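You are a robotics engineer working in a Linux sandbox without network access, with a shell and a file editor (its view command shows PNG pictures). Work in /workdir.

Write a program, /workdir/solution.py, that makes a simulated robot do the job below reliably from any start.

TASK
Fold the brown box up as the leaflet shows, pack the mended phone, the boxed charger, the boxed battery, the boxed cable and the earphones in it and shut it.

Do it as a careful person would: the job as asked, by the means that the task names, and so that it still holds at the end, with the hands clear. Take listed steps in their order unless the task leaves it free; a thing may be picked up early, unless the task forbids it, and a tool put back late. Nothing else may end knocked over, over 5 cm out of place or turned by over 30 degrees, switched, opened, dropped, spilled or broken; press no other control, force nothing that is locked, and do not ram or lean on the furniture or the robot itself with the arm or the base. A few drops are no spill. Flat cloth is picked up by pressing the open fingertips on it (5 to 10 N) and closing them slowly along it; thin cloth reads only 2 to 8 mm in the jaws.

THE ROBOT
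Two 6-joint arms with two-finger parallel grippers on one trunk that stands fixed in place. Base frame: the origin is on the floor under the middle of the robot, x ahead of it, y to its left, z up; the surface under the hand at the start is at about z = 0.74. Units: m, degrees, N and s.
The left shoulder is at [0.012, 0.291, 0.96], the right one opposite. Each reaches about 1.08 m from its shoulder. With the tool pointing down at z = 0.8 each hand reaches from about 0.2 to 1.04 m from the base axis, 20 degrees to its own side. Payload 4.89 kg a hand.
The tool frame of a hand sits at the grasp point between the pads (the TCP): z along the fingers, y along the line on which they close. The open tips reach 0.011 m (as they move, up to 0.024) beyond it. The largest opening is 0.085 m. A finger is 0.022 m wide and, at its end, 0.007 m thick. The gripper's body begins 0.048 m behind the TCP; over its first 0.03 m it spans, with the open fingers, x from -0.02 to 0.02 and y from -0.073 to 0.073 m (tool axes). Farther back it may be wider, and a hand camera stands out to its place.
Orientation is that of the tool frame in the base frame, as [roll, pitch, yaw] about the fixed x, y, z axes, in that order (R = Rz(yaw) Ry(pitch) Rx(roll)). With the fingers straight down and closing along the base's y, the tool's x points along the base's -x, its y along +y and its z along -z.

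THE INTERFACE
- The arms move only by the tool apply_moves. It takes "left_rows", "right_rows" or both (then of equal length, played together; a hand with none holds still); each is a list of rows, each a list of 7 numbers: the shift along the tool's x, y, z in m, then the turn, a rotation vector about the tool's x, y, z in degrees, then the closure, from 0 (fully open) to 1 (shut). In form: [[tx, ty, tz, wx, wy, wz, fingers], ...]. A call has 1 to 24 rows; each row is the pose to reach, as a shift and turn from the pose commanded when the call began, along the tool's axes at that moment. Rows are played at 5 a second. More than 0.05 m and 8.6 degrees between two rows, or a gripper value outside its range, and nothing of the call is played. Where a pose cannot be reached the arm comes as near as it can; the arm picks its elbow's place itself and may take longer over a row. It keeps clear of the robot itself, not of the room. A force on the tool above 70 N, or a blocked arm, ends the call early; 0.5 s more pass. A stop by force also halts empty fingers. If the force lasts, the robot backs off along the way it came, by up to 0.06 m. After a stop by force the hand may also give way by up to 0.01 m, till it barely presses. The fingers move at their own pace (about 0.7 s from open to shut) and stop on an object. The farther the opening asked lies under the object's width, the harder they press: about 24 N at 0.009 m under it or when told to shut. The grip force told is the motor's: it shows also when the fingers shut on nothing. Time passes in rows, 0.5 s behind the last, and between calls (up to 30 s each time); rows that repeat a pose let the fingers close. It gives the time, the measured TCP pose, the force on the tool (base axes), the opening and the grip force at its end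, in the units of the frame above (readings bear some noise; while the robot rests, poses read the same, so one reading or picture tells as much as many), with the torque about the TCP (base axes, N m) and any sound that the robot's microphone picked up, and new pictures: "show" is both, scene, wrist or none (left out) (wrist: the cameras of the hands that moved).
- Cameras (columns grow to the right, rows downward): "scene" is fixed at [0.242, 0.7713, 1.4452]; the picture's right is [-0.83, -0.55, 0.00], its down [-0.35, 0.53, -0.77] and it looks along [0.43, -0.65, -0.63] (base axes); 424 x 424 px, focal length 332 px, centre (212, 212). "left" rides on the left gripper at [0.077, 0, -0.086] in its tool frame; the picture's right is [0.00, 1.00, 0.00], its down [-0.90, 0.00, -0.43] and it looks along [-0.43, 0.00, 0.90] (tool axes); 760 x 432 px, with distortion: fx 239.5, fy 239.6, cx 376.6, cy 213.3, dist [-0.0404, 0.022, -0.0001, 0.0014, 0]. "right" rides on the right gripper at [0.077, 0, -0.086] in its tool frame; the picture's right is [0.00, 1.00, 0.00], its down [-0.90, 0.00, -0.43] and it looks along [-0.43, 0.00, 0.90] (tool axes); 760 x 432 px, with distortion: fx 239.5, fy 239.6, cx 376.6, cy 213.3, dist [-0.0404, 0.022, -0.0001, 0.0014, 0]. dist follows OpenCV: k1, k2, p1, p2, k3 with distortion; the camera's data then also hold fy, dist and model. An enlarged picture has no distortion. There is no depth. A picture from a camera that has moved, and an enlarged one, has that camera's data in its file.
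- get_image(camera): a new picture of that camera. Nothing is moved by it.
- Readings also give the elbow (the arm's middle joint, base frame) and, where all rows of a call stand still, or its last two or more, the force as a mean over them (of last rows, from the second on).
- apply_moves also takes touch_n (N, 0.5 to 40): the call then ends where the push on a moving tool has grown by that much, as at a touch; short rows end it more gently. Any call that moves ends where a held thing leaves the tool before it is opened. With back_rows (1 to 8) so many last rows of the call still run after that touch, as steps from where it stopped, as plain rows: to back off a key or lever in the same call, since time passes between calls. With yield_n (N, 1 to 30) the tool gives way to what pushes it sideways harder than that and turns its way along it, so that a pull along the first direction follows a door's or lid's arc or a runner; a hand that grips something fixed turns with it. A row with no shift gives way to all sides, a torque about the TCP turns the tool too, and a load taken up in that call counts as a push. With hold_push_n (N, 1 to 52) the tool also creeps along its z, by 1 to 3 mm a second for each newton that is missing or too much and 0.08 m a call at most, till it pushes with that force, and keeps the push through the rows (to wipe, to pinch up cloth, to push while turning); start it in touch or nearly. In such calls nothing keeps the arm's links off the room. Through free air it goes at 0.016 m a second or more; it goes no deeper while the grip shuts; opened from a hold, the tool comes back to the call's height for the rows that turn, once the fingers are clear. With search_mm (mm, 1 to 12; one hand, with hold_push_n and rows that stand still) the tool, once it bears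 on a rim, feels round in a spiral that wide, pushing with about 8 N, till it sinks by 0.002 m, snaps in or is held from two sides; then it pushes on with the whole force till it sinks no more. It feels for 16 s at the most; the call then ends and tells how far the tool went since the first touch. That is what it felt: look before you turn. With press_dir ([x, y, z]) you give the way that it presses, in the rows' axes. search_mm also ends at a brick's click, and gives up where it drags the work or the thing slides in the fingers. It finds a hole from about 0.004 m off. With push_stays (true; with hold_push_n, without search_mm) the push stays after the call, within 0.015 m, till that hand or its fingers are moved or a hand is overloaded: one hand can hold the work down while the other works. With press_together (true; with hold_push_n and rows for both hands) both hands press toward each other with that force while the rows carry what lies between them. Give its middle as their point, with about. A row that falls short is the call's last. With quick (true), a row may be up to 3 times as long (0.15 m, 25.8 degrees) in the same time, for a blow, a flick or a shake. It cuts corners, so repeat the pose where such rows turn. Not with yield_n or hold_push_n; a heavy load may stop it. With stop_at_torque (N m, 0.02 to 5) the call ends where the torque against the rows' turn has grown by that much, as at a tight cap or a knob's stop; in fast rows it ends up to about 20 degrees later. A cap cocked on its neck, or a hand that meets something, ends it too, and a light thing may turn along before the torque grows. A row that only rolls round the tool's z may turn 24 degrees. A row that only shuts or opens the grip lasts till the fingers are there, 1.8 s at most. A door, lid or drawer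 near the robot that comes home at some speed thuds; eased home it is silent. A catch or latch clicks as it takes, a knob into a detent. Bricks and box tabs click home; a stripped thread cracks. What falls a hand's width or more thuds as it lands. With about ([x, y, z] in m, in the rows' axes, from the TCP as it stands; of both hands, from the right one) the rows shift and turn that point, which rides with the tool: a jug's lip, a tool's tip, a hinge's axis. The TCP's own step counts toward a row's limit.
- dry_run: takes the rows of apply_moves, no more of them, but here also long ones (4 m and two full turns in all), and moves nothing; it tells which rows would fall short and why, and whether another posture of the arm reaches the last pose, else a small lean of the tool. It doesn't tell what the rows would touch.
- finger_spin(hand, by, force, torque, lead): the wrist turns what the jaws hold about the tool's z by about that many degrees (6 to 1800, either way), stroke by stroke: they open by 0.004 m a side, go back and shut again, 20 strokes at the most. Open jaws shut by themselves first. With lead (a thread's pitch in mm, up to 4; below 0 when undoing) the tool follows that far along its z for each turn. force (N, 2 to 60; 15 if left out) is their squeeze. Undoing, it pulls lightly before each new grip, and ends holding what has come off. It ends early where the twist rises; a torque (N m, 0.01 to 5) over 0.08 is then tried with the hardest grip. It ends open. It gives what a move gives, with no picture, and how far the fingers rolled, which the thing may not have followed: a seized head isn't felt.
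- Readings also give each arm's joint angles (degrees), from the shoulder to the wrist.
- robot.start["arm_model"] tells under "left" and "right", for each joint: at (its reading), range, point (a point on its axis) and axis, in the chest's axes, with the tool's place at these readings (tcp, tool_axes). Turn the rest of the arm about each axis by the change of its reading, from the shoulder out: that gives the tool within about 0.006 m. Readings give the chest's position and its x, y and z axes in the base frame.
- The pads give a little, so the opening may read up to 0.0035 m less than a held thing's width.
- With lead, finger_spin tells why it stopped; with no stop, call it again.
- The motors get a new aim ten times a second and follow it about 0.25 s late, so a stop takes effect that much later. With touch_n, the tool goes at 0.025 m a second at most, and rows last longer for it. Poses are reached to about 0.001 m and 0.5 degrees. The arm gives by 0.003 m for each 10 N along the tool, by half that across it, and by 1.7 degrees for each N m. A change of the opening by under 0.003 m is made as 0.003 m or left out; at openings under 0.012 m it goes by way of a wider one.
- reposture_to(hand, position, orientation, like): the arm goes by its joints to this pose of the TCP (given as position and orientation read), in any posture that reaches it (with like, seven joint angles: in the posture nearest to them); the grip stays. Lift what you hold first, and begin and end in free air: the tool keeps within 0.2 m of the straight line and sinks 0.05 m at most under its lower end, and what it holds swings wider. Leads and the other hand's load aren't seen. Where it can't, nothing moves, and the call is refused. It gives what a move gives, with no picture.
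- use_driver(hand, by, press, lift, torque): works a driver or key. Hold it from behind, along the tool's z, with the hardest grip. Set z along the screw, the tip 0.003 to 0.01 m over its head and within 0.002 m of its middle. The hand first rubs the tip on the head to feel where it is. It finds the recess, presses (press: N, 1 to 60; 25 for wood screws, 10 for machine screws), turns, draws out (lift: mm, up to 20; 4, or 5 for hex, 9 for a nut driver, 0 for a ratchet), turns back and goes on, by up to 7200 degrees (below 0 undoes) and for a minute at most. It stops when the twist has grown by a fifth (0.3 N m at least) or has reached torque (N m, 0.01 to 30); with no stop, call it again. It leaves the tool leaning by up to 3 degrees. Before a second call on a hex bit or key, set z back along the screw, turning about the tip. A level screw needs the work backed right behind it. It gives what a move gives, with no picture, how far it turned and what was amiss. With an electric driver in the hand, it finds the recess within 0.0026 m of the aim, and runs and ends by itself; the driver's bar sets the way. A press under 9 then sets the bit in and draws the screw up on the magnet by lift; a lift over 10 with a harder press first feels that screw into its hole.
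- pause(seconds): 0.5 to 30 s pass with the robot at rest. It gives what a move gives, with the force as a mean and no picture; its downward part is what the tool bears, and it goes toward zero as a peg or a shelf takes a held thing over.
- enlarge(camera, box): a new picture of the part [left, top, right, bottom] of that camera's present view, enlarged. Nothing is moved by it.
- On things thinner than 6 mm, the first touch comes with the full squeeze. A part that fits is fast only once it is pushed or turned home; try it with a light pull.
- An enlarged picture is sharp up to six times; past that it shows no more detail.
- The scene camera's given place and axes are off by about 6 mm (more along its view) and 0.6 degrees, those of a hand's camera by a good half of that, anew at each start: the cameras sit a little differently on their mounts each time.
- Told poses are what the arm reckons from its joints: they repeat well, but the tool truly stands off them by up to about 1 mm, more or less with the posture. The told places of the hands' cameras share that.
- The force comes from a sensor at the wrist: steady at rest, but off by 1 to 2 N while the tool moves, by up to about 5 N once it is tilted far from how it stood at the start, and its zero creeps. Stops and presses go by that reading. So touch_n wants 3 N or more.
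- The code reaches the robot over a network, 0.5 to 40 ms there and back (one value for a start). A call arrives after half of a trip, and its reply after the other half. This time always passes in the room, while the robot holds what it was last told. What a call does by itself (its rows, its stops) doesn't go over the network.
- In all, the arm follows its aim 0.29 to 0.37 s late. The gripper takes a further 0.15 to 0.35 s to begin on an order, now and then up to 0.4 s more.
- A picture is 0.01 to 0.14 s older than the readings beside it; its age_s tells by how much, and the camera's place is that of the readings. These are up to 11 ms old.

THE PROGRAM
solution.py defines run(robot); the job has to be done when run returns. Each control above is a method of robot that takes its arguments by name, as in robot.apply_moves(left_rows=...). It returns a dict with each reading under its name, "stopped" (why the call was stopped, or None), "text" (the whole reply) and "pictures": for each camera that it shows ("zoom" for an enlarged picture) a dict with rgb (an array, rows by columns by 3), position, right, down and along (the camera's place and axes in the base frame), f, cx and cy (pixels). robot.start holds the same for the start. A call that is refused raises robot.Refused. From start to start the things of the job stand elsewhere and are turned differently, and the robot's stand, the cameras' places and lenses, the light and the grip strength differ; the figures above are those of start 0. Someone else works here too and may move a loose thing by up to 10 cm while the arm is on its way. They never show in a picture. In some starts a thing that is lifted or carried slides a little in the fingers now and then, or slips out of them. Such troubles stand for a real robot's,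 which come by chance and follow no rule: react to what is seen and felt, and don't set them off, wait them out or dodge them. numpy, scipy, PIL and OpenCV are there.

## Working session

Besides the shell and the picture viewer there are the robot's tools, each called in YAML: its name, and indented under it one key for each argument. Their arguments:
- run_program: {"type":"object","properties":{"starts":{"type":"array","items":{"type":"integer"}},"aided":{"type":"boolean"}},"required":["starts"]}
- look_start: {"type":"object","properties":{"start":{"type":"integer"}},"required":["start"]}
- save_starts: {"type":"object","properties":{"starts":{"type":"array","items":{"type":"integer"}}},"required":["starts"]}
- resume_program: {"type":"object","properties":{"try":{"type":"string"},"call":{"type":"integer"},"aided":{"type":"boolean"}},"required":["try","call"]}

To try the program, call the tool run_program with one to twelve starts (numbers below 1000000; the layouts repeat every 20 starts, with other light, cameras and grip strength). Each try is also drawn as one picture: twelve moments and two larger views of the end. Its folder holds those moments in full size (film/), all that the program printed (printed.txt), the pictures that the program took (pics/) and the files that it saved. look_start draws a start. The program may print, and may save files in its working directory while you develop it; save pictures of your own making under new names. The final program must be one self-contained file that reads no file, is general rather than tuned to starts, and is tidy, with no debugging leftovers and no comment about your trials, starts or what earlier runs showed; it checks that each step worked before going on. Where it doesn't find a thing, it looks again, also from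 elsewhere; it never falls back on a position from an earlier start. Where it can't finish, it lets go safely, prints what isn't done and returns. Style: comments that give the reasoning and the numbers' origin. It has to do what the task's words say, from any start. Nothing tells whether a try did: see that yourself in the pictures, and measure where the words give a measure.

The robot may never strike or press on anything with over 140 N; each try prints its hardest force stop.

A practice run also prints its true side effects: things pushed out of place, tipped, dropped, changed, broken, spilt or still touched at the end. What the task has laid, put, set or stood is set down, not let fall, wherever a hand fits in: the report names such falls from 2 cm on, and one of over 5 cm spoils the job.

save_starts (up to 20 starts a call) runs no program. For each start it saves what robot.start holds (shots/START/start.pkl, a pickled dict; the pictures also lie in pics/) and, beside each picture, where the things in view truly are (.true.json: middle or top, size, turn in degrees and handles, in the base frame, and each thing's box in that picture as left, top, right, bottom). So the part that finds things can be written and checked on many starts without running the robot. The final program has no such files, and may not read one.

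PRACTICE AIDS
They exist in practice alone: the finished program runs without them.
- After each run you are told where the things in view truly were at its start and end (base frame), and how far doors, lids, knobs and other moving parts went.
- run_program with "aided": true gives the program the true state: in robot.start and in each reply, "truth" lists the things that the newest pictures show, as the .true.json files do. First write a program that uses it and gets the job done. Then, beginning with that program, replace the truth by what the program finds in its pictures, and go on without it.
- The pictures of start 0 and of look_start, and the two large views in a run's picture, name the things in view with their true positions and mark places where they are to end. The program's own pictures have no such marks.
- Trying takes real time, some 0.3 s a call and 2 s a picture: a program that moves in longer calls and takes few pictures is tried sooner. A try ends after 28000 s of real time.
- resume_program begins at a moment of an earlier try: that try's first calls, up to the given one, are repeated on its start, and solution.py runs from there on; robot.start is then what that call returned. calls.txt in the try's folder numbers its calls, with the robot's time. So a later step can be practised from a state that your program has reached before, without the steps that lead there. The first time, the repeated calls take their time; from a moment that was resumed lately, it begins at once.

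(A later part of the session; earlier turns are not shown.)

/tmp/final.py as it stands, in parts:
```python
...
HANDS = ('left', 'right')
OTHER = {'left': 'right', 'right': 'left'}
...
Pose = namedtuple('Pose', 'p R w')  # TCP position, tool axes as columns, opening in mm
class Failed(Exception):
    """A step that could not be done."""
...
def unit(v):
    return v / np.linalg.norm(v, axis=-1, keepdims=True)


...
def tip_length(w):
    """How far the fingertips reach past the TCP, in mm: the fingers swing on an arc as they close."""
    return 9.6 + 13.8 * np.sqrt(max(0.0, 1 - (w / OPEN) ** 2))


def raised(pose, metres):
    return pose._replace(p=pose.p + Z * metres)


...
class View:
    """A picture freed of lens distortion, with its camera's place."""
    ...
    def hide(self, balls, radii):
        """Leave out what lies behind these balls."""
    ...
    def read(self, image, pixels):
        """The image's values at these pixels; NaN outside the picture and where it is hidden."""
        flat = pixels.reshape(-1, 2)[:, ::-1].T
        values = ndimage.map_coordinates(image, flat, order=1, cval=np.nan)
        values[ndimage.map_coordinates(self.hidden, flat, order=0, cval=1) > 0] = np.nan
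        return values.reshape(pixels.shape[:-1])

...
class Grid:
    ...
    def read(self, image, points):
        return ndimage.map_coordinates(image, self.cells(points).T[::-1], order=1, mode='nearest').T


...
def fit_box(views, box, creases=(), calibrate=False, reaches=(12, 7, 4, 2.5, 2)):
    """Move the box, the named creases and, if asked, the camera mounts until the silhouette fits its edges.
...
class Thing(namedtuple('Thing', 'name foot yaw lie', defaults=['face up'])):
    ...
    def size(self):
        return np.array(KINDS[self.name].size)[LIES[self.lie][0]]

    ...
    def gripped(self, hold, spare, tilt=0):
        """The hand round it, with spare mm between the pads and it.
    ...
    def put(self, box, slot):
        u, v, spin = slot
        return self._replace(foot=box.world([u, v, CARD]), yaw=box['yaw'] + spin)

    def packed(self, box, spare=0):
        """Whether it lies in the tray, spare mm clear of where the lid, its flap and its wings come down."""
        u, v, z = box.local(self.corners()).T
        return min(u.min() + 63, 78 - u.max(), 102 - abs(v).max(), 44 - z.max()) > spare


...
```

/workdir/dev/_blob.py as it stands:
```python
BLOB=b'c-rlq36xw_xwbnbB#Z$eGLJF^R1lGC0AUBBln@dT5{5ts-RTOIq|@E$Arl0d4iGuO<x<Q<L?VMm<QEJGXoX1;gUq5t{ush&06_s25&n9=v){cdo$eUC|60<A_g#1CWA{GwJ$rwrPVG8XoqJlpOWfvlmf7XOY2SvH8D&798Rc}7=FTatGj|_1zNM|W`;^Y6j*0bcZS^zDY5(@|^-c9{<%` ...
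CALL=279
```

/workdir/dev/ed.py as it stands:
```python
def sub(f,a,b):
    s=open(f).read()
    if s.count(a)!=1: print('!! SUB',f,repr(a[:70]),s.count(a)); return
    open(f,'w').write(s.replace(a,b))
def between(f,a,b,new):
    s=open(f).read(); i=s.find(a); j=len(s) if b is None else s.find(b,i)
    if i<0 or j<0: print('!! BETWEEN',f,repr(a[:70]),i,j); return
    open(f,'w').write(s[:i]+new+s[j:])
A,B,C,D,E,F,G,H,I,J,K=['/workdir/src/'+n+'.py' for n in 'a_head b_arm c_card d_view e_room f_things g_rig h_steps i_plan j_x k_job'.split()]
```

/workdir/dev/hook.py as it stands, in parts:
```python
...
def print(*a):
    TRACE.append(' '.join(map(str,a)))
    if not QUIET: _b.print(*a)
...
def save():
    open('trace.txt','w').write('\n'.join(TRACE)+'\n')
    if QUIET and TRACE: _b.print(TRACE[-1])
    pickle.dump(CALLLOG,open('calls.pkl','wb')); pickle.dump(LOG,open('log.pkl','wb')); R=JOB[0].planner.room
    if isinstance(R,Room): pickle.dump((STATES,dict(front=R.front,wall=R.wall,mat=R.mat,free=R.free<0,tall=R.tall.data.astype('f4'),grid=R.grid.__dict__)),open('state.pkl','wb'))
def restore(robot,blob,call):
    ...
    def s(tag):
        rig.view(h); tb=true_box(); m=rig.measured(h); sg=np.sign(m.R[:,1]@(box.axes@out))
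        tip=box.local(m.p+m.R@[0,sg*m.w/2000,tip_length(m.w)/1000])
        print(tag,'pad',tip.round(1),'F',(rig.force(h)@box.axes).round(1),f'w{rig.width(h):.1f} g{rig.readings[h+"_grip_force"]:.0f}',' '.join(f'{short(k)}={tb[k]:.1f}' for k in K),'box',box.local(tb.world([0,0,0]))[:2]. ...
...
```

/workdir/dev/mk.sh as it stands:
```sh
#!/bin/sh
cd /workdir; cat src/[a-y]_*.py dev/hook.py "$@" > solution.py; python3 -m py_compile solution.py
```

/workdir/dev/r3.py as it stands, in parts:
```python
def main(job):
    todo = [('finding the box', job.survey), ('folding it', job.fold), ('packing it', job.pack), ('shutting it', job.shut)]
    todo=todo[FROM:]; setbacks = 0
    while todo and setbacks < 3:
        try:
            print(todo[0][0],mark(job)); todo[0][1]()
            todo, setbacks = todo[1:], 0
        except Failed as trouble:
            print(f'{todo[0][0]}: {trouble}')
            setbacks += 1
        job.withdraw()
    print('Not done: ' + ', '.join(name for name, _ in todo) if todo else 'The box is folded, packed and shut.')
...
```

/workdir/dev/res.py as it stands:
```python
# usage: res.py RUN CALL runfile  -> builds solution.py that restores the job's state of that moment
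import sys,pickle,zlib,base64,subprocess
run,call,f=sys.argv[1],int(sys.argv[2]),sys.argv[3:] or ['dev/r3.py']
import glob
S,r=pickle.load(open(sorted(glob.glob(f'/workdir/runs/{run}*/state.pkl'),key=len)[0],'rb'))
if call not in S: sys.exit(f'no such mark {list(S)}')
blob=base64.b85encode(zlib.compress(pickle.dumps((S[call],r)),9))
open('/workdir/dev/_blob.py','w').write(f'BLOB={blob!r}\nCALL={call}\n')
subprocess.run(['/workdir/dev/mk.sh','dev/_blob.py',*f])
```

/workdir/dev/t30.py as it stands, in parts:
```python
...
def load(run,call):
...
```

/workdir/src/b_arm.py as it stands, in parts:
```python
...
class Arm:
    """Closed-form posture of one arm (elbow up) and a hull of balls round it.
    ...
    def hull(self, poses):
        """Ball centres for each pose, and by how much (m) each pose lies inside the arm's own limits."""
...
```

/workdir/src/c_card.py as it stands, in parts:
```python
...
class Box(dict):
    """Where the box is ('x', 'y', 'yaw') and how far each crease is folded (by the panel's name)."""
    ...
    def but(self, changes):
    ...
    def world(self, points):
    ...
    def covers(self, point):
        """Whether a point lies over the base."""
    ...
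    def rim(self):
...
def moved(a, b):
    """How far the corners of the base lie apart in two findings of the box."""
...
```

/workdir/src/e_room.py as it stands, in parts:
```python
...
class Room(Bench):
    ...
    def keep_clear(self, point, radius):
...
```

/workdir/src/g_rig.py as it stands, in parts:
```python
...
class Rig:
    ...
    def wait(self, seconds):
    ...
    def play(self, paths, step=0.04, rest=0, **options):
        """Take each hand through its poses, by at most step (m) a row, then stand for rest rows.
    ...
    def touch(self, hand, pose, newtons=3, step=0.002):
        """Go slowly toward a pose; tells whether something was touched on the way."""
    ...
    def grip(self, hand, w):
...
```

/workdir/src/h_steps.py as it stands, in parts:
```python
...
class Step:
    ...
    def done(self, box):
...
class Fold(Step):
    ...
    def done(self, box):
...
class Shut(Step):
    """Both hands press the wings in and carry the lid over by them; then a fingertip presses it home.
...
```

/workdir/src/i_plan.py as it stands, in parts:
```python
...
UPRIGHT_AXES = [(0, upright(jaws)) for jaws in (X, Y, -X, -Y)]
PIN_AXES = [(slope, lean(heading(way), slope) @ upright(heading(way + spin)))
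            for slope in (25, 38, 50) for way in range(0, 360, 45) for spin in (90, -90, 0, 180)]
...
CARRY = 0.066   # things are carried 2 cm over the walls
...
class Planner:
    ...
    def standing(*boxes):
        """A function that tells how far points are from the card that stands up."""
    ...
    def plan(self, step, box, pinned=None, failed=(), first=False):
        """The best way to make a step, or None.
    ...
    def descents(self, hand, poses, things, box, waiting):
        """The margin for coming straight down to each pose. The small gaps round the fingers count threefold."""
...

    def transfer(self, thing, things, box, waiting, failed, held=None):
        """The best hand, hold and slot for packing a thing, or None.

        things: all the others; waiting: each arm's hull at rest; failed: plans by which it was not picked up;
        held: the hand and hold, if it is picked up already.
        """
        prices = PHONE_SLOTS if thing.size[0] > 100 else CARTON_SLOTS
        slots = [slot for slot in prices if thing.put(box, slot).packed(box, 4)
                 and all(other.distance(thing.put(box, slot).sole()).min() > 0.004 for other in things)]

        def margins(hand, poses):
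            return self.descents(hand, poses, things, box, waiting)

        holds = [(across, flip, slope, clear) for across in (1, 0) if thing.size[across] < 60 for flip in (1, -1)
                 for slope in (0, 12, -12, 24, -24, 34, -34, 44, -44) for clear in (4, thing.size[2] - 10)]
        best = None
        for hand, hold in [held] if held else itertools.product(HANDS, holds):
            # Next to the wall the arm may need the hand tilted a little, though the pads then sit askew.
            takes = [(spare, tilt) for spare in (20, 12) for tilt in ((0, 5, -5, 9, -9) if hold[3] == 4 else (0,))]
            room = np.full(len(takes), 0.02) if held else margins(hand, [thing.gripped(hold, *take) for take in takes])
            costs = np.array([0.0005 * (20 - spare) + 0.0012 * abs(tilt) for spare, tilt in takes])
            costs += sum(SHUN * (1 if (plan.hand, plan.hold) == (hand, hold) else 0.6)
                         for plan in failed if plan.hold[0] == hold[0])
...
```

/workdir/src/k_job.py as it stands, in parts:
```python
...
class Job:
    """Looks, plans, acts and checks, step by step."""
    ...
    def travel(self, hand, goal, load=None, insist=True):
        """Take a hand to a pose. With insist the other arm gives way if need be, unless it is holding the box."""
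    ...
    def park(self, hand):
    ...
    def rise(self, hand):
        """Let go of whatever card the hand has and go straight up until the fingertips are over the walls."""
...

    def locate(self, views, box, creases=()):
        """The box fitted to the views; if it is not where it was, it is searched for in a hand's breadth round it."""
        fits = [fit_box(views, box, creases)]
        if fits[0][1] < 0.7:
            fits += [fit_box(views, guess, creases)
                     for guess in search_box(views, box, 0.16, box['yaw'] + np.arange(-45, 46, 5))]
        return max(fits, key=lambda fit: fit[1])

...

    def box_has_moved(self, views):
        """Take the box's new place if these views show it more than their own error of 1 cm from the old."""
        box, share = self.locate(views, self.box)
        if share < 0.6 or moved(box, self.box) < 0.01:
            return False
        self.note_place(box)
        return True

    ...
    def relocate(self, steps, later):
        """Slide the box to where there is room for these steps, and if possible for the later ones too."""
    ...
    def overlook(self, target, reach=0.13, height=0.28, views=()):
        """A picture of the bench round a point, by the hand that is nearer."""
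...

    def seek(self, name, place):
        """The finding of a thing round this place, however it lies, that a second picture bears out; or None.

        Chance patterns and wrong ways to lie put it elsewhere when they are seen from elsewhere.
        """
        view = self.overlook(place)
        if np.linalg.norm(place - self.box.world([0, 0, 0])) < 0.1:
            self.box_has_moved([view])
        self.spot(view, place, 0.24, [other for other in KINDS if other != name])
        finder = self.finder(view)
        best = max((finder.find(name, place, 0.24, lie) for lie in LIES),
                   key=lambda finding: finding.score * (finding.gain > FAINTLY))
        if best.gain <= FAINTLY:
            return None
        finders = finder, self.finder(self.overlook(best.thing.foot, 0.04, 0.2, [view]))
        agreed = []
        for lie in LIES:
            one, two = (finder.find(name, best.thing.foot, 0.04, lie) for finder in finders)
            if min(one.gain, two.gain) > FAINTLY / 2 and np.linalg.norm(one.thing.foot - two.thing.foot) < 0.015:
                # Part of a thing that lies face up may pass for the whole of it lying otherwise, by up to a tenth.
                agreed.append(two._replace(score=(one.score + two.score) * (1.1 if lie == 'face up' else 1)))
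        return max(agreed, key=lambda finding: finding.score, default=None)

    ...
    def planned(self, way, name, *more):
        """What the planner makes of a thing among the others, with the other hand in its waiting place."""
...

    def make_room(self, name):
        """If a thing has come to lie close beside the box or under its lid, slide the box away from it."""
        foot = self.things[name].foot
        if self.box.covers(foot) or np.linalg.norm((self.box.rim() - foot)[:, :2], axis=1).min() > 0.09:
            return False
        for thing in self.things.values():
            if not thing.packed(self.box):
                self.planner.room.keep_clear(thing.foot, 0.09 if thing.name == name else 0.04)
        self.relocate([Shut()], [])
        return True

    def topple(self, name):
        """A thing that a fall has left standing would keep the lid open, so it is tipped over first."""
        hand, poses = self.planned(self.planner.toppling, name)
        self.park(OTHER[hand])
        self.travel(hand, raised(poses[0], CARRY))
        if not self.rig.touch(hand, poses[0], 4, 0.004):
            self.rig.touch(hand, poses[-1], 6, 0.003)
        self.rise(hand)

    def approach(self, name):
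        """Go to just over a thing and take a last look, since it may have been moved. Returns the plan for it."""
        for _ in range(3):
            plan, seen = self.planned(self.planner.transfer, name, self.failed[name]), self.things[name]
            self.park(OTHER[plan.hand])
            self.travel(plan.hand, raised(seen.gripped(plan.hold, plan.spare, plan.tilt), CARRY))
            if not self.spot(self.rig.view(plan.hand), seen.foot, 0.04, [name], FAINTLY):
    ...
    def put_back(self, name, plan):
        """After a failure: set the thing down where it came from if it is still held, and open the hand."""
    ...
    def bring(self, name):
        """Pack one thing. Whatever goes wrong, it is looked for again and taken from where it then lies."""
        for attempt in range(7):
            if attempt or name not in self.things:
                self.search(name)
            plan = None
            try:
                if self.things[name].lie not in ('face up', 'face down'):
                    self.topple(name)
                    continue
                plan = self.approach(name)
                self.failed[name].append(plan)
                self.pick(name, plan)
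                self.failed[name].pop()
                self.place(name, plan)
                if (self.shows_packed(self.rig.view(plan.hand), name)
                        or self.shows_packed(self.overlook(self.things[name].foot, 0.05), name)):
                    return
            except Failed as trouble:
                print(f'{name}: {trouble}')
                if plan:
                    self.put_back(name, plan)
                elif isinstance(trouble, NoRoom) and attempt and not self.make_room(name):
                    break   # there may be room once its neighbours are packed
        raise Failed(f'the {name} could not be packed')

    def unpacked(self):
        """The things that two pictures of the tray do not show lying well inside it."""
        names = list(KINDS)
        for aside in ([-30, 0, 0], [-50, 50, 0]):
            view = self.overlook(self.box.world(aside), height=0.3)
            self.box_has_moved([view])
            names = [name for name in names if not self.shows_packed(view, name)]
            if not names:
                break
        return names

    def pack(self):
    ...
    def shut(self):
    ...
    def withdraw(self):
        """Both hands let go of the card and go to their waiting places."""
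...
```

View /workdir/runs/097_start65/film.png

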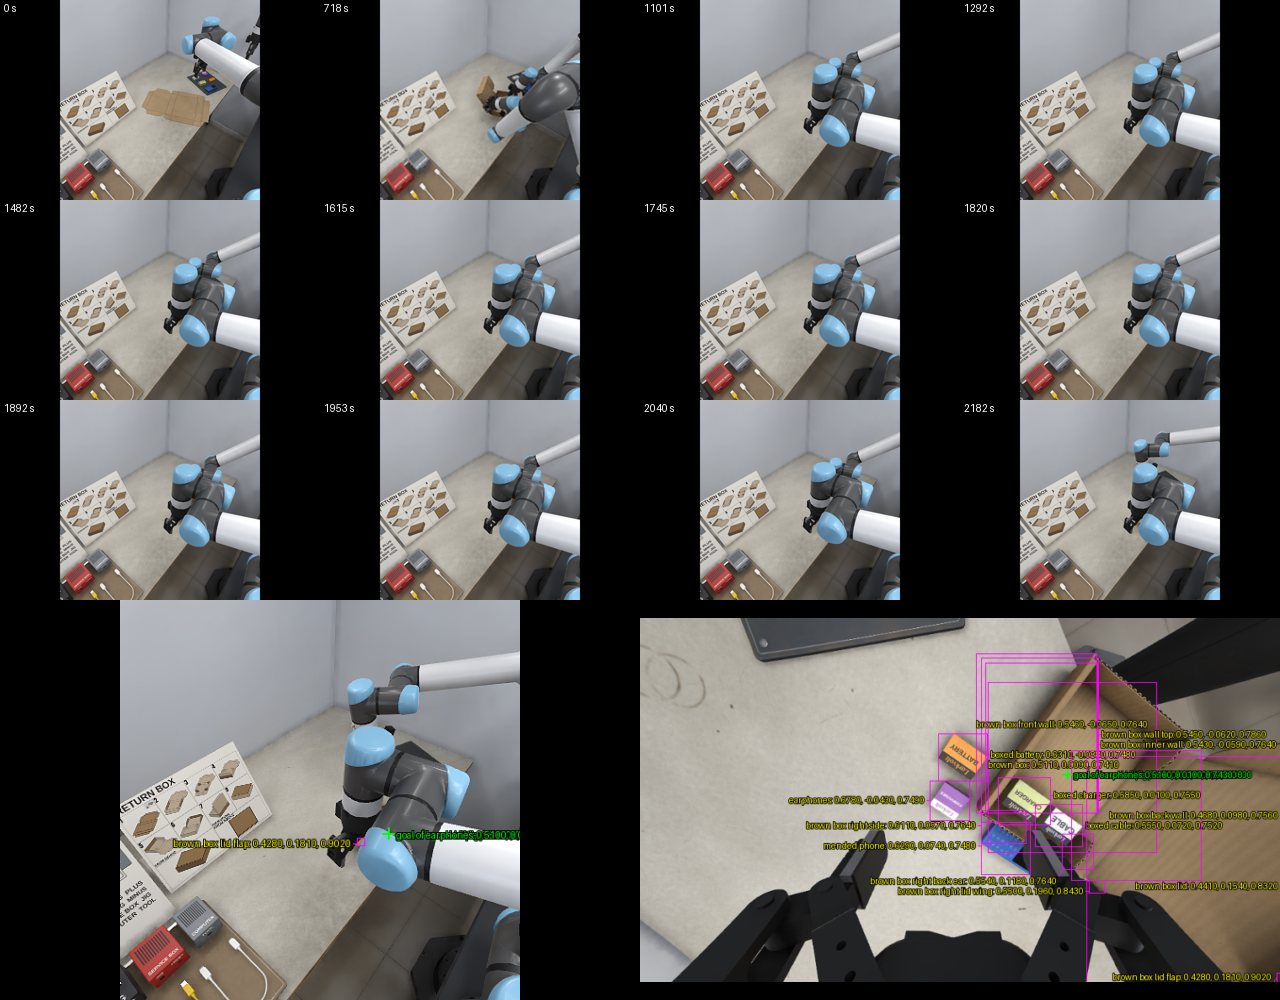

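```bash
cd /workdir && cat > dev/t56.py <<'EOF'
import pickle,sys,numpy as np
L=pickle.load(open(f'/workdir/runs/{sys.argv[1]}/log.pkl','rb')); last=None
for i,e in enumerate(L):
    b=e['truth'].get('brown box')
    if not b: continue
    cur=(tuple(np.round(b['centre'][:2],3)),round(b['yaw']+90),round(e['box']['x'],3),round(e['box']['y'],3),round(e['box']['yaw']))
    if cur!=last: print(i,e['t'],e['camera'],'true',[float(x) for x in cur[0]],cur[1],'age',i-b['stamp'],'believed',cur[2:],e['by'][-4:])
    last=cur
EOF
python3 dev/t56.py 097_start65 | head -30; python3 dev/t53.py 097_start65 303 336 | cut -c1-200
```

```text
0 740.0 right true [0.622, -0.02] 25 age 0 believed (np.float64(0.622), np.float64(-0.022), 26) ['<module>', 'run', 'overlook', 'look']
2 788.4 right true [0.621, -0.018] 25 age 0 believed (np.float64(0.622), np.float64(-0.022), 26) ['run', 'pack', 'overlook', 'look']
4 813.4 right true [0.526, -0.025] 116 age 0 believed (np.float64(0.622), np.float64(-0.022), 26) ['run', 'pack', 'bring', 'place']
6 823.0 right true [0.526, -0.024] 116 age 0 believed (np.float64(0.622), np.float64(-0.022), 26) ['<module>', 'run', 'pack', 'bring']
10 850.1 right true [0.526, -0.025] 116 age 0 believed (np.float64(0.622), np.float64(-0.022), 26) ['run', 'pack', 'bring', 'place']
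16 879.8 right true [0.527, -0.025] 116 age 0 believed (np.float64(0.622), np.float64(-0.022), 26) ['search', 'seek', 'overlook', 'look']
23 915.6 right true [0.527, -0.025] 115 age 0 believed (np.float64(0.622), np.float64(-0.022), 26) ['run', 'pack', 'bring', 'place']
35 983.7 right true [0.527, -0.025] 116 age 0 believed (np.float64(0.622), np.float64(-0.022), 26) ['run', 'pack', 'bring', 'place']
37 989.0 right true [0.528, -0.025] 116 age 0 believed (np.float64(0.622), np.float64(-0.022), 26) ['run', 'pack', 'bring', 'place']
46 1046.2 right true [0.528, -0.026] 116 age 0 believed (np.float64(0.622), np.float64(-0.022), 26) ['run', 'pack', 'bring', 'place']
50 1057.0 right true [0.529, -0.027] 115 age 0 believed (np.float64(0.622), np.float64(-0.022), 26) ['run', 'pack', 'bring', 'place']
52 1066.2 right true [0.532, -0.033] 115 age 0 believed (np.float64(0.622), np.float64(-0.022), 26) ['<module>', 'run', 'pack', 'bring']
102 1351.1 right true [0.533, -0.033] 115 age 0 believed (np.float64(0.622), np.float64(-0.022), 26) ['run', 'pack', 'bring', 'place']
201 1948.5 right true [0.533, -0.033] 116 age 0 believed (np.float64(0.622), np.float64(-0.022), 26) ['run', 'pack', 'bring', 'place']
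207 1975.0 right true [0.533, -0.032] 116 age 0 believed (np.float64(0.622), np.float64(-0.022), 26) ['pack', 'unpacked', 'overlook', 'look']
210 2003.6 left true [0.51, 0.009] 116 age 0 believed (np.float64(0.622), np.float64(-0.022), 26) ['run', 'pack', 'bring', 'place']
211 2003.6 scene true [0.51, 0.008] 116 age 0 believed (np.float64(0.622), np.float64(-0.022), 26) ['run', 'pack', 'bring', 'place']
212 2013.3 left true [0.511, 0.009] 116 age 0 believed (np.float64(0.622), np.float64(-0.022), 26) ['<module>', 'run', 'pack', 'bring']
230 2173.6 right true [0.511, 0.009] 116 age 0 believed (np.float64(0.697), np.float64(-0.131), 16) ['relocate', 'inspect', 'inspect', 'look']
304 788.4 r goal [ -96.2 -361.2  178.9] tcp [ -96.5 -362.2  179.9] w84.8/85 F [0. 0. 1.] [] 
306 793.8 r goal [   2.  -129.9   91.5] tcp [   2.1 -132.1   91.9] w62.7/63 F [1. 0. 1.] [] 
309 796.2 r goal [   0.5 -130.8   70.5] tcp [  -0.3 -130.9   71.3] w62.7/63 F [0. 0. 1.] [] 
310 798.9 r goal [   0.5 -130.8   31.5] tcp [   0.1 -131.    31.4] w62.7/63 F [1. 0. 1.] ['touch_n'] 
311 800.1 r goal [   0.5 -130.8   25.5] tcp [   0.3 -130.8   26.2] w62.7/63 F [1. 0. 1.] ['touch_n'] 
312 806.3 r goal [   0.5 -130.8   25.5] tcp [   0.2 -130.8   26.4] w45.9/34 F [1. 0. 2.] [] 
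313 808.1 r goal [   0.5 -130.8   40.5] tcp [   0.  -130.9   40.8] w45.9/34 F [ 1.  0. -1.] [] 
314 809.7 r goal [   0.5 -130.8   91.5] tcp [   0.2 -130.9   91.4] w45.9/34 F [ 1.  0. -1.] [] 
315 813.4 r goal [46.  38.  94.5] tcp [45.8 37.8 94.1] w45.9/34 F [ 1.  0. -1.] [] 
318 817.2 r goal [46.  38.  37.5] tcp [46.2 37.3 37.1] w45.9/34 F [-0.  0. -0.] ['touch_n'] 
319 819.4 r goal [46.  38.  19.5] tcp [46.  38.2 26.4] w45.9/34 F [0. 0. 2.] ['touch_n'] stopped in row 8 (right hand): the force on the tool changed
       ["stopped in row 8 (right hand): the force on the tool changed by as much as was asked; the commanded pose now lies on the row's line, as far along as the tool got"]
320 821.0 r goal [46.  38.2 26.4] tcp [46.  38.1 26.4] w50.8/51 F [1. 1. 1.] [] 
321 823.0 r goal [46.  38.2 94.5] tcp [45.3 38.  94.5] w50.8/51 F [0. 1. 1.] [] 
323 830.3 r goal [-107.7 -291.3   96. ] tcp [-107.3 -291.9   95.6] w75.9/76 F [1. 1. 1.] [] 
325 831.7 r goal [-108.  -291.8   75. ] tcp [-107.2 -291.5   74.7] w75.9/76 F [0. 0. 1.] [] 
326 834.3 r goal [-108.  -291.8   36. ] tcp [-107.3 -291.9   36.1] w75.9/76 F [1. 0. 1.] ['touch_n'] 
327 835.6 r goal [-108.  -291.8   30. ] tcp [-107.3 -292.    29.6] w75.9/76 F [0. 0. 1.] ['touch_n'] 
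328 837.4 r goal [-108.  -291.8   30. ] tcp [-107.3 -292.    29.8] w55.1/51 F [1. 1. 2.] [] 
329 839.2 r goal [-108.  -291.8   45. ] tcp [-107.  -292.6   44. ] w55.1/51 F [-0.  1.  0.] [] 
330 840.8 r goal [-108.  -291.8   96. ] tcp [-107.4 -292.3   95.5] w55.1/51 F [ 0.  0. -0.] [] 
331 844.8 r goal [-18.   0.  93.] tcp [-18.2  -0.6  92.7] w55.1/51 F [0. 0. 0.] [] 
334 847.7 r goal [-18.   0.  36.] tcp [-17.8  -0.5  62.1] w55.1/51 F [1. 1. 2.] ['touch_n'] stopped in row 10 (right hand): the force on the tool change
       ["stopped in row 10 (right hand): the force on the tool changed by as much as was asked; the commanded pose now lies on the row's line, as far along as the tool got"]
335 849.1 r goal [-17.8  -0.5  93. ] tcp [-17.6  -0.4  93.1] w55.1/51 F [0. 0. 0.] [] 
336 850.1 r goal [-18.   0.  93.] tcp [-17.9   0.5  93. ] w55.1/51 F [0. 0. 0.] [] 
```

```bash
cd /workdir && grep -n "def skin" -A16 src/c_card.py; python3 - <<'EOF'
exec(open('dev/ed.py').read())
sub(I,'''        holds = [(across, flip, slope, clear) for across in (1, 0) if thing.size[across] < 60 for flip in (1, -1)
''','''        # Jaws that came down astride a wall which the thing lies against would carry the whole box off with it.
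        card = self.standing(box)
        free = [card(thing.world(np.outer((-0.5, 0.5), axis) * thing.size + 10 * Z)).min() > 0.009 for axis in (X, Y)]
        holds = [(across, flip, slope, clear)
                 for across in (1, 0) if thing.size[across] < 60 and free[across] for flip in (1, -1)
''')
sub(K,'''    def locate(self, views, box, creases=()):
        """The box fitted to the views; if it is not where it was, it is searched for in a hand's breadth round it."""
''','''    def locate(self, views, box, creases=(), spin=45):
        """The box fitted to the views; if it is not where it was, it is searched for in a hand's breadth round it."""
''')
sub(K,"box['yaw'] + np.arange(-45, 46, 5))]","box['yaw'] + np.arange(-spin, spin + 1, 5))]")
sub(K,'''    def box_has_moved(self, views):
        """Take the box's new place if these views show it more than their own error of 1 cm from the old."""
        box, share = self.locate(views, self.box)
''','''    def box_has_moved(self, views, spin=45):
        """Take the box's new place if these views show it more than their own error of 1 cm from the old."""
        box, share = self.locate(views, self.box, spin=spin)
''')
sub(K,'''    def seek(self, name, place):
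''','''    def overlook_box(self, aside=(-30, 0, 0)):
        """A picture of the whole tray, by which the box is found again however it may have been turned."""
        view = self.overlook(self.box.world(aside), height=0.3)
        self.box_has_moved([view], 180)
        return view

    def seek(self, name, place):
''')
sub(K,'''            view = self.overlook(self.box.world(aside), height=0.3)
            self.box_has_moved([view])
            names =''','''            view = self.overlook_box(aside)
            names =''')
sub(K,'''                    self.put_back(name, plan)
''','''                    self.put_back(name, plan)
                    self.overlook_box()
''')
EOF
awk 'length>120{print FILENAME": "FNR}' src/*.py
cat > dev/t57.py <<'EOF'
exec(open('/workdir/dev/core.py').read())
import time
def views(run):
    L=pickle.load(open(f'runs/{run}/log.pkl','rb')); S,r=pickle.load(open(f'runs/{run}/state.pkl','rb')); s=S[max(S)]
    arms={h:Arm.__new__(Arm) for h in HANDS}
    for h in HANDS: arms[h].__dict__.update(s['arms'][h])
    def mk(e):
        p=dict(e['picture']); p['rgb']=cv2.imdecode(np.frombuffer(p['rgb'],np.uint8),1)
        v=View(p,e['camera'],e['mounts'])
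        for h in HANDS:
            shown=Arm.LINKS if h==e['camera'] else slice(None)
            v.hide(arms[h].hull([Pose(*e['at'][h])])[0][0][shown],Arm.RADII[shown])
        return v
    return L,mk
if __name__=='__main__':
  for run in sys.argv[1:]:
    L,mk=views(run); out=[]
    for i,e in enumerate(L):
        if 'unpacked' in e['by'] or (e['by'][-1]=='place' and e['camera']!='scene'):
            vs=[mk(e)]+([mk(L[i+1])] if e['by'][-1]=='place' else []); box=Box(e['box'])
            b,sh=fit_box(vs,box); t=''
            if 'unpacked' in e['by']:
                b2,sh2=Job.locate(None,vs,box.but({'yaw':box['yaw']+100,'x':box['x']+.08}),spin=180); t=f' U[{sh2:.2f} {1000*moved(b2,box):.0f}]'
            out.append(f'{sh:.2f}/{1000*moved(b,box):.0f}'+t)
    print(run,' '.join(out[:14]))
EOF
python3 dev/t57.py 096_start{40,44,56,62,63,65,69,71,74,78} 097_start65
```

```text
111:    def skin(self):
112-        """Points of the card that stands up: the rims, and the lid, which is wider than a hand."""
113-        points = np.vstack([self.rim(), self.place(np.full(len(LID_POINTS), list(PANELS).index('lid')), LID_POINTS)])
114-        return points[points[:, 2] > TABLE + 0.012]
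115-
116-    def slabs(self):
117-        """Each panel's outline on its outer face, its middle plane and its inner face, in the base frame."""
118-        origin, axes = self.world([0, 0, 0]), self.axes / 1000
119-        return [origin + (panel.outline @ R[:, :2].T + t + np.outer([0, CARD / 2, CARD], R[:, 2])[:, None]) @ axes.T
120-                for panel, (R, t) in zip(PANELS.values(), self.frames().values())]
121-
122-    def pose(self, point, R, w=0.0, pad=None):
123-        """The pose that puts the fingertips at a point of the box's frame, with the tool's axes R in it.
124-
125-        With pad, a direction, it is the tip of the pad of the finger on that side that goes there.
126-        """
127-        side = 0 if pad is None else np.sign(R[:, 1] @ pad)
096_start40 0.91/2 0.95/1 0.93/1 0.89/2 0.75/5 0.94/4 U[0.95 4]
096_start44 0.91/4 0.94/3 0.89/3 0.84/4 0.93/3 0.93/3 U[0.93 3]
096_start56 0.99/3 0.93/1 0.93/2 0.95/2 0.98/2 0.99/1 U[0.99 1]
096_start62 0.95/3 0.94/0 0.89/2 0.91/2 0.95/1 0.99/2 U[0.98 1]
096_start63 0.97/3 0.95/3 0.78/2 0.92/2 0.81/2 0.84/3 U[0.84 3] 0.99/2 U[0.98 2]
096_start65 0.95/2 0.97/3 0.88/1 0.94/2 0.87/2 0.98/2 U[0.98 2]
096_start69 0.95/0 0.94/1 0.92/1 0.95/1 0.95/2 0.99/1 U[0.99 1]
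096_start71 0.91/2 0.90/0 0.94/1 0.94/2 0.97/2 0.97/1 U[0.97 1]
096_start74 0.98/4 0.93/4 0.92/2 0.98/2 0.92/3 0.84/3 U[0.82 3]
096_start78 0.94/1 0.94/1 0.94/0 0.98/1 0.95/1 0.91/1 U[0.91 1]
097_start65 0.00/0 0.00/0 0.00/0 0.00/0 0.00/0 0.00/0 0.00/0 0.00/0 0.00/0 0.00/0 0.00/0 0.00/0 0.00/0 0.00/0
```

```bash
cd /workdir && python3 - <<'EOF'
exec(open('dev/ed.py').read())
sub(I,'''        card = self.standing(box)
        free = [card(thing.world(np.outer((-0.5, 0.5), axis) * thing.size + 10 * Z)).min() > 0.009 for axis in (X, Y)]
''','''        card = self.standing(box)
        free = [card(thing.world([side * axis * thing.size + z * Z for side in (-0.5, 0.5) for z in range(10, 60, 5)]))
                .min() > 0.009 for axis in (X, Y)]
''')
sub(K,'''        box, share = self.locate(views, self.box, spin=spin)
''','''        box, share = self.locate(views, self.box, spin=spin)
        if share < 0.3:   # a box that is there shows 0.7 of its outline or more
            raise Failed('the box is not to be seen')
''')
sub(K,'''            self.box_has_moved([view])
        self.spot''','''            self.box_has_moved([view], 180)
        self.spot''')
EOF
grep -n "RIM_PANEL, \|^RIM\|def rim" -A3 src/c_card.py | head -40; awk 'length>120{print FILENAME": "FNR}' src/*.py; python3 dev/res.py 096_start65 279 dev/x9.py
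```

```text
43:def rim_samples():
44-    """Points every 6 mm round each panel: the panel's index, the point and the way along the rim."""
45-    rows = []
46-    for index, panel in enumerate(PANELS.values()):
--
54:RIM_PANEL, RIM_POINT, RIM_WAY = rim_samples()
55-BALANCE = np.array([68, 0, CARD])   # the middle of the blank's weight
56-LID_POINTS = np.array([[u, v, CARD / 2] for u in range(140, 275, 16) for v in range(-96, 97, 16)])
57-
--
108:    def rim(self):
109:        return self.place(RIM_PANEL, RIM_POINT + Z * CARD / 2)
110-
111-    def skin(self):
112-        """Points of the card that stands up: the rims, and the lid, which is wider than a hand."""
```

resume_program:
  try: "096_start65"
  call: 279
  aided: true

```text
start 65: the program ran to its end; ended at 1105 s after 181 calls; force stops 0; side effects: none; picture: runs/098_start65/film.png
truly, at the start (base frame, m): brown box middle [0.616, -0.017, 0.741], turned -66.0 degrees; mended phone middle [0.558, -0.322, 0.754], turned -109.0 degrees; brown box inside top [0.618, -0.016, 0.743], turned -66.0 degrees; boxed charger middle [0.651, -0.331, 0.758], turned -116.0 degrees; boxed battery middle [0.613, -0.429, 0.754], turned -107.0 degrees; boxed cable middle [0.735, -0.364, 0.755], turned -110.0 degrees; earphones middle [0.696, -0.462, 0.755], turned -118.0 degrees; brown box front wall middle [0.521, -0.059, 0.741], turned to -0.0 degrees (shut 90.0, open 0.0); brown box wall top middle [0.497, -0.07, 0.741], turned to -0.0 degrees (shut 90.0, open 0.0); brown box inner wall middle [0.474, -0.08, 0.741], turned to -0.0 degrees (shut 90.0, open 0.0); brown box left front ear middle [0.465, 0.062, 0.741], turned to -0.0 degrees (shut 90.0, open 0.0); brown box left side middle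 [0.562, 0.106, 0.741], turned to 0.0 degrees (shut 90.0, open 0.0); brown box right front ear middle [0.573, -0.183, 0.741], turned to -0.0 degrees (shut 90.0, open 0.0); brown box right side middle [0.671, -0.14, 0.741], turned to 0.0 degrees (shut 90.0, open 0.0); brown box back wall middle [0.712, 0.025, 0.741], turned to -0.0 degrees (shut 90.0, open 0.0); brown box left back ear middle [0.657, 0.147, 0.741], turned to 0.0 degrees (shut 90.0, open 0.0)
truly, at the end (base frame, m): brown box middle [0.614, 0.067, 0.741], turned -74.0 degrees; white lead middle [0.533, 0.665, 0.749]; white plug middle [0.627, 0.619, 0.751], turned -90.0 degrees; small black mat middle [0.636, -0.384, 0.743], turned -112.0 degrees; white plug middle [0.627, 0.711, 0.751], turned -90.0 degrees; mini computer middle [0.742, 0.647, 0.774], turned -90.0 degrees; brown box right side middle [0.644, -0.04, 0.764], turned to 89.8 degrees (shut 90.0, open 0.0); brown box right lid wing middle [0.645, -0.036, 0.768], turned to 87.6 degrees (shut 90.0, open 0.0); brown box wall top middle [0.538, 0.046, 0.786], turned to 93.2 degrees (shut 90.0, open 0.0); yellow plug middle [0.629, 0.759, 0.752], turned -90.0 degrees; yellow lead middle [0.533, 0.805, 0.749]; brown box left side middle [0.583, 0.175, 0.764], turned to 89.8 degrees (shut 90.0, open 0.0); brown box left lid wing middle [0.586, 0.171, 0.768], turned to 87.6 degrees (shut 90.0, open 0.0); brown box front wall middle [0.535, 0.045, 0.764], turned to 89.4 degrees (shut 90.0, open 0.0); brown box inner wall middle [0.542, 0.047, 0.764], turned to 85.9 degrees (shut 90.0, open 0.0)
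truly, parts that move: brown box front wall turns from 90 (shut) to 0 (open) degrees: -0 at the start, -0 to 89.4 on the way, 89.4 at the end; brown box wall top turns from 90 (shut) to 0 (open) degrees: -0 at the start, -0 to 93.2 on the way, 93.2 at the end; brown box inner wall turns from 90 (shut) to 0 (open) degrees: -0 at the start, -0 to 85.9 on the way, 85.9 at the end; brown box left front ear turns from 90 (shut) to 0 (open) degrees: -0 at the start, -0 to 89.6 on the way, 89.6 at the end; brown box left side turns from 90 (shut) to 0 (open) degrees: 0 at the start, 0 to 89.9 on the way, 89.8 at the end; brown box right front ear turns from 90 (shut) to 0 (open) degrees: -0 at the start, -0 to 89.6 on the way, 89.6 at the end; brown box right side turns from 90 (shut) to 0 (open) degrees: 0 at the start, 0 to 89.8 on the way, 89.8 at the end; brown box back wall turns from 90 (shut) to 0 (open) degrees: -0 at the start, -0 to 90.5 on the way, 90.5 at the end
shut
```

```bash
cd /workdir && cut -c1-150 runs/098_start65/trace.txt | grep -v "^   spot\|^   w " | head -40
cat > dev/x10.py <<'EOF'
DROPS={'boxed charger':(30,30,20),'boxed battery':(0,-108,10),'boxed cable':(-78,0,40),'earphones':(66,-88,30)}
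_place2=Job.place
def place(self,name,plan):
    if name not in DROPS: return _place2(self,name,plan)
    rig,hand,thing=self.rig,plan.hand,self.things[name]
    u,v,spin=DROPS.pop(name)
    over=raised(thing.put(self.box,(u,v,plan.slot[2]+spin)).gripped(plan.hold,0),CARRY-0.008)
    self.travel(hand,over._replace(w=rig.at[hand].w)); rig.grip(hand,over.w+25); rig.wait(1)
    raise Failed('staged: it slipped out')
Job.place=place
def run(robot):
    job=restore(robot,BLOB,CALL); rig=job.rig
    try:
        job.pack(); print('packed'); job.withdraw(); job.shut(); job.withdraw(); print('shut')
    except Failed as e: print(e)
    finally: save()
EOF
python3 dev/res.py 096_start65 279 dev/x10.py
```

```text
746 #285 mended phone right (1, 1, 0, 4) 20 t0 (46, 38, 270) score 30
staged #303
mended phone: no hand has room for it
788 #305 search mended phone
   found phone face up [ 0.68  -0.142  0.74 ] 27 true [0.679, -0.142, 0.748] 26 tilt 0 age 0
mended phone: no hand has room for it
822 relocated [ 0. 79.] -10 cpu 0 err=[-2.3, -0.4],-0.1 lbe=94/84
822 #318 search mended phone
   found phone face up [ 0.681 -0.144  0.74 ] 25 true [0.68, -0.143, 0.748] 26 tilt 0 age 0
838 #325 mended phone right (1, 1, 0, 4) 20 t0 (46, 38, 90) score 29
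869 #342 boxed charger right (0, -1, 0, 4) 20 t0 (-18, 0, 270) score 26
901 #359 boxed battery right (1, 1, 12, 4) 20 t0 (-18, -65, 270) score 27
boxed cable: it is no longer where it was
931 #376 search boxed cable
   found cable face up [ 0.651 -0.378  0.746] 248 true [0.65, -0.377, 0.755] -111 tilt 0 age 0
948 #383 boxed cable right (1, 1, 0, 4) 20 t0 (-18, 65, 270) score 29
982 #401 earphones right (1, 1, 24, np.int64(9)) 20 t0 (42, -44, 270) score 12
packed
1030   after l err=[-2.4, -0.3],0.0 bw=44/45 l=14/14 lbe=94/86 lw=58/59 rw=56/58
1073   after l err=[3.1, -0.9],0.1 bw=95/90 l=57/62 f=92/100 lw=85/88 rw=87/94
1102   after l err=[-2.4, -0.5],0.2 bw=89/90 l=90/90 f=92/100 lw=90/88 rw=88/94
shut
```

resume_program:
  try: "096_start65"
  call: 279
  aided: true

```text
start 65: the program ran to its end; ended at 1165 s after 204 calls; force stops 0; side effects: earphones was let fall 3 cm into its place; picture: runs/099_start65/film.png
truly, at the start (base frame, m): brown box middle [0.616, -0.017, 0.741], turned -66.0 degrees; mended phone middle [0.558, -0.322, 0.754], turned -109.0 degrees; brown box inside top [0.618, -0.016, 0.743], turned -66.0 degrees; boxed charger middle [0.651, -0.331, 0.758], turned -116.0 degrees; boxed battery middle [0.613, -0.429, 0.754], turned -107.0 degrees; boxed cable middle [0.735, -0.364, 0.755], turned -110.0 degrees; earphones middle [0.696, -0.462, 0.755], turned -118.0 degrees; brown box front wall middle [0.521, -0.059, 0.741], turned to -0.0 degrees (shut 90.0, open 0.0); brown box wall top middle [0.497, -0.07, 0.741], turned to -0.0 degrees (shut 90.0, open 0.0); brown box inner wall middle [0.474, -0.08, 0.741], turned to -0.0 degrees (shut 90.0, open 0.0); brown box left front ear middle [0.465, 0.062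, 0.741], turned to -0.0 degrees (shut 90.0, open 0.0); brown box left side middle [0.562, 0.106, 0.741], turned to 0.0 degrees (shut 90.0, open 0.0); brown box right front ear middle [0.573, -0.183, 0.741], turned to -0.0 degrees (shut 90.0, open 0.0); brown box right side middle [0.671, -0.14, 0.741], turned to 0.0 degrees (shut 90.0, open 0.0); brown box back wall middle [0.712, 0.025, 0.741], turned to -0.0 degrees (shut 90.0, open 0.0); brown box left back ear middle [0.657, 0.147, 0.741], turned to 0.0 degrees (shut 90.0, open 0.0)
truly, at the end (base frame, m): brown box middle [0.622, -0.02, 0.741], turned -65.0 degrees; mended phone middle [0.646, 0.033, 0.751], turned -64.0 degrees; brown box inside top [0.624, -0.02, 0.743], turned -65.0 degrees; boxed charger middle [0.606, -0.028, 0.755], turned -63.0 degrees; boxed battery middle [0.633, -0.089, 0.751], turned 115.0 degrees; boxed cable middle [0.552, -0.056, 0.797], turned -23.0 degrees; earphones middle [0.707, -0.059, 0.765], turned 25.0 degrees; brown box wall top middle [0.551, -0.054, 0.786], turned to 93.2 degrees (shut 90.0, open 0.0); brown box inner wall middle [0.555, -0.052, 0.764], turned to 85.9 degrees (shut 90.0, open 0.0); brown box front wall middle [0.548, -0.055, 0.764], turned to 89.4 degrees (shut 90.0, open 0.0); brown box right side middle [0.67, -0.121, 0.764], turned to 89.8 degrees (shut 90.0, open 0.0); brown box left side middle [0.575, 0.08, 0.764], turned to 89.9 degrees (shut 90.0, open 0.0); brown box lid flap middle [0.779, 0.054, 0.912], turned to 99.8 degrees (shut 90.0, open 0.0); brown box lid middle [0.76, 0.045, 0.84], turned to 14.2 degrees (shut 90.0, open 0.0); brown box back wall middle [0.71, 0.021, 0.758], turned to 45.4 degrees (shut 90.0, open 0.0); brown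 box left back ear middle [0.658, 0.092, 0.764], turned to 86.3 degrees (shut 90.0, open 0.0)
truly, parts that move: brown box front wall turns from 90 (shut) to 0 (open) degrees: -0 at the start, -0 to 89.4 on the way, 89.4 at the end; brown box wall top turns from 90 (shut) to 0 (open) degrees: -0 at the start, -0 to 93.2 on the way, 93.2 at the end; brown box inner wall turns from 90 (shut) to 0 (open) degrees: -0 at the start, -0 to 85.9 on the way, 85.9 at the end; brown box left front ear turns from 90 (shut) to 0 (open) degrees: -0 at the start, -0 to 89.6 on the way, 89.6 at the end; brown box left side turns from 90 (shut) to 0 (open) degrees: 0 at the start, 0 to 89.9 on the way, 89.9 at the end; brown box right front ear turns from 90 (shut) to 0 (open) degrees: -0 at the start, -0 to 89.6 on the way, 89.6 at the end; brown box right side turns from 90 (shut) to 0 (open) degrees: 0 at the start, 0 to 89.8 on the way, 89.8 at the end; brown box back wall turns from 90 (shut) to 0 (open) degrees: -0 at the start, -0 to 45.5 on the way, 45.4 at the end
not in the box: boxed cable, earphones
```

```bash
cd /workdir && cut -c1-150 runs/099_start65/trace.txt | grep -v "^   spot\|^   w " | head -60; python3 - <<'EOF'
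import pickle,cv2,numpy as np
L=pickle.load(open('/workdir/runs/099_start65/log.pkl','rb'))
ims=[cv2.imdecode(np.frombuffer(e['picture']['rgb'],np.uint8),1)[:,:,::-1] for e in L if e['camera']!='scene' and 'unpacked' in e['by']][:2]
cv2.imwrite('/workdir/pics/t.png',np.vstack([i[:340,120:640] for i in ims]))
EOF
```

```text
746 #285 mended phone right (1, 1, 0, 4) 20 t0 (46, 38, 270) score 30
778 #302 boxed charger right (0, -1, 0, 4) 20 t0 (-18, 0, 270) score 26
boxed charger: staged: it slipped out
798 #314 search boxed charger
   found charger face up [0.639 0.02  0.759] 313 true [0.641, 0.021, 0.771] -47 tilt 0 age 0
816 #321 boxed charger left (0, 1, 0, 4) 20 t0 (-18, 0, 270) score 26
851 #340 boxed battery right (1, 1, 12, 4) 20 t0 (-18, -65, 270) score 27
boxed battery: staged: it slipped out
872 #352 search boxed battery
   found battery face down [ 0.639 -0.075  0.743] 115 true [0.639, -0.075, 0.751] 116 tilt 180 age 0
888 #359 boxed battery right (1, 1, 0, np.int64(6)) 20 t0 (-18, -65, 90) score 29
919 #376 boxed cable right (1, 1, 0, 4) 20 t0 (-18, 65, 270) score 29
boxed cable: staged: it slipped out
940 #388 search boxed cable
   found cable on end [ 0.565 -0.065  0.743] 81 true [0.552, -0.056, 0.797] -23 tilt 3 age 0
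   topple
boxed cable: no hand has room for it
the boxed cable could not be packed
1058 #434 earphones right (1, 1, 24, np.int64(9)) 20 t0 (-18, 65, 270) score 23
earphones: staged: it slipped out
1078 #446 search earphones
   found earphones on end [ 0.708 -0.06   0.743] 81 true [0.707, -0.059, 0.765] 25 tilt 90 age 0
   topple
earphones: no hand has room for it
the earphones could not be packed
   topple
boxed cable: no hand has room for it
1097 #455 search boxed cable
   found cable face up [ 0.562 -0.043  0.743] 332 true [0.552, -0.056, 0.797] -23 tilt 3 age 0
boxed cable: no hand has room for it
the boxed cable could not be packed
   topple
earphones: no hand has room for it
1108 #460 search earphones
   found earphones on end [ 0.708 -0.06   0.743] 81 true [0.707, -0.059, 0.765] 25 tilt 90 age 0
   topple
earphones: no hand has room for it
the earphones could not be packed
boxed cable: no hand has room for it
1131 #469 search boxed cable
   found cable on end [ 0.559 -0.072  0.743] -9 true [0.552, -0.056, 0.797] -23 tilt 3 age 0
   topple
boxed cable: no hand has room for it
the boxed cable could not be packed
   topple
earphones: no hand has room for it
1142 #474 search earphones
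   found earphones on end [ 0.708 -0.06   0.743] 81 true [0.707, -0.059, 0.765] 25 tilt 90 age 0
   topple
earphones: no hand has room for it
the earphones could not be packed
not in the box: boxed cable, earphones
```

View /workdir/pics/t.png

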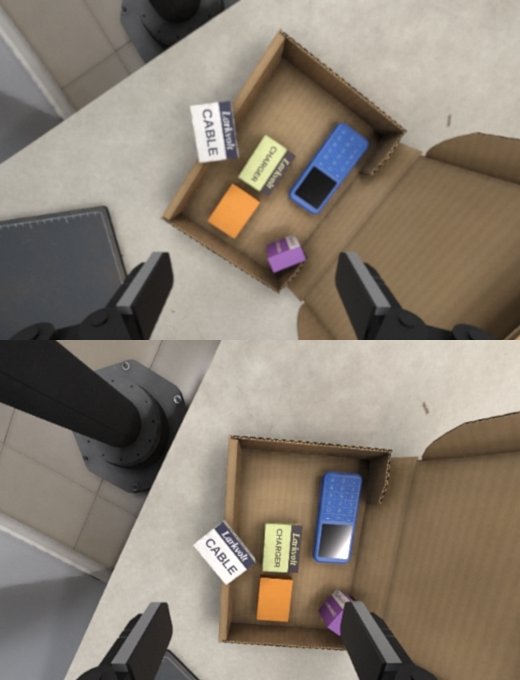

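```bash
cd /workdir && grep -n "def covers" -A5 src/c_card.py; python3 - <<'EOF'
exec(open('dev/ed.py').read())
sub(I,'''    def transfer(self, thing''','''    def dragging(self, thing, things, box, waiting):
        """A hand, the pose of its shut fingertips on a thing's top and the way toward the tray's middle; or None."""
        top = thing.world(Z * thing.size)
        way = 0.025 * unit((box.world([0, 0, 0]) - top) * [1, 1, 0])
        options = []
        for hand, inward, (slope, axes) in itertools.product(HANDS, (0, 0.3), UPRIGHT_AXES + PIN_AXES[:32]):
            R = box.axes @ axes
            pose = Pose(top + inward * way - R[:, 2] * tip_length(0) / 1000, R, 0.0)
            margin = self.descents(hand, [pose, pose._replace(p=pose.p + way)], things, box, waiting).min()
            if margin > 0:
                options.append((margin - 0.03 * inward - slope / 3000, hand, pose, way))
        return max(options, key=lambda option: option[0])[1:] if options else None

    def transfer(self, thing''')
between(K,'''    def make_room(self, name):''','''    def topple(self''','''    def make_room(self, name):
        """Free a thing that lies too close to the card for the fingers; tells whether anything could be done."""
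        foot = self.things[name].foot
        if self.box.covers(foot):
            self.draw_in(name)
        elif np.linalg.norm((self.box.rim() - foot)[:, :2], axis=1).min() < 0.09:
            for thing in self.things.values():
                if not thing.packed(self.box):
                    self.planner.room.keep_clear(thing.foot, 0.09 if thing.name == name else 0.04)
            self.relocate([Shut()], [])
        else:
            return False
        return True

    def draw_in(self, name):
        """Draw a thing out of a corner of the tray or off its rim. The touch is light, or the box would come along."""
        rig = self.rig
        hand, pose, way = self.planned(self.planner.dragging, name)
        self.park(OTHER[hand])
        self.travel(hand, raised(pose, CARRY))
        if rig.touch(hand, raised(pose, -0.004), 3, 0.003):
            rig.play({hand: [rig.at[hand]]}, rest=4, hold_push_n=4)
            rig.play({hand: [rig.at[hand]._replace(p=rig.at[hand].p + way)]}, 0.003, hold_push_n=4)
        self.rise(hand)

''')
EOF
awk 'length>120{print FILENAME": "FNR}' src/*.py; python3 dev/res.py 096_start65 279 dev/x10.py
```

```text
89:    def covers(self, point):
90-        """Whether a point lies over the base."""
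91-        return (abs(self.local(point)[:2]) < (82, 112)).all()
92-
93-    def frames(self):
94-        """For each panel the rotation and shift that take it from the flat blank into the box's frame."""
```

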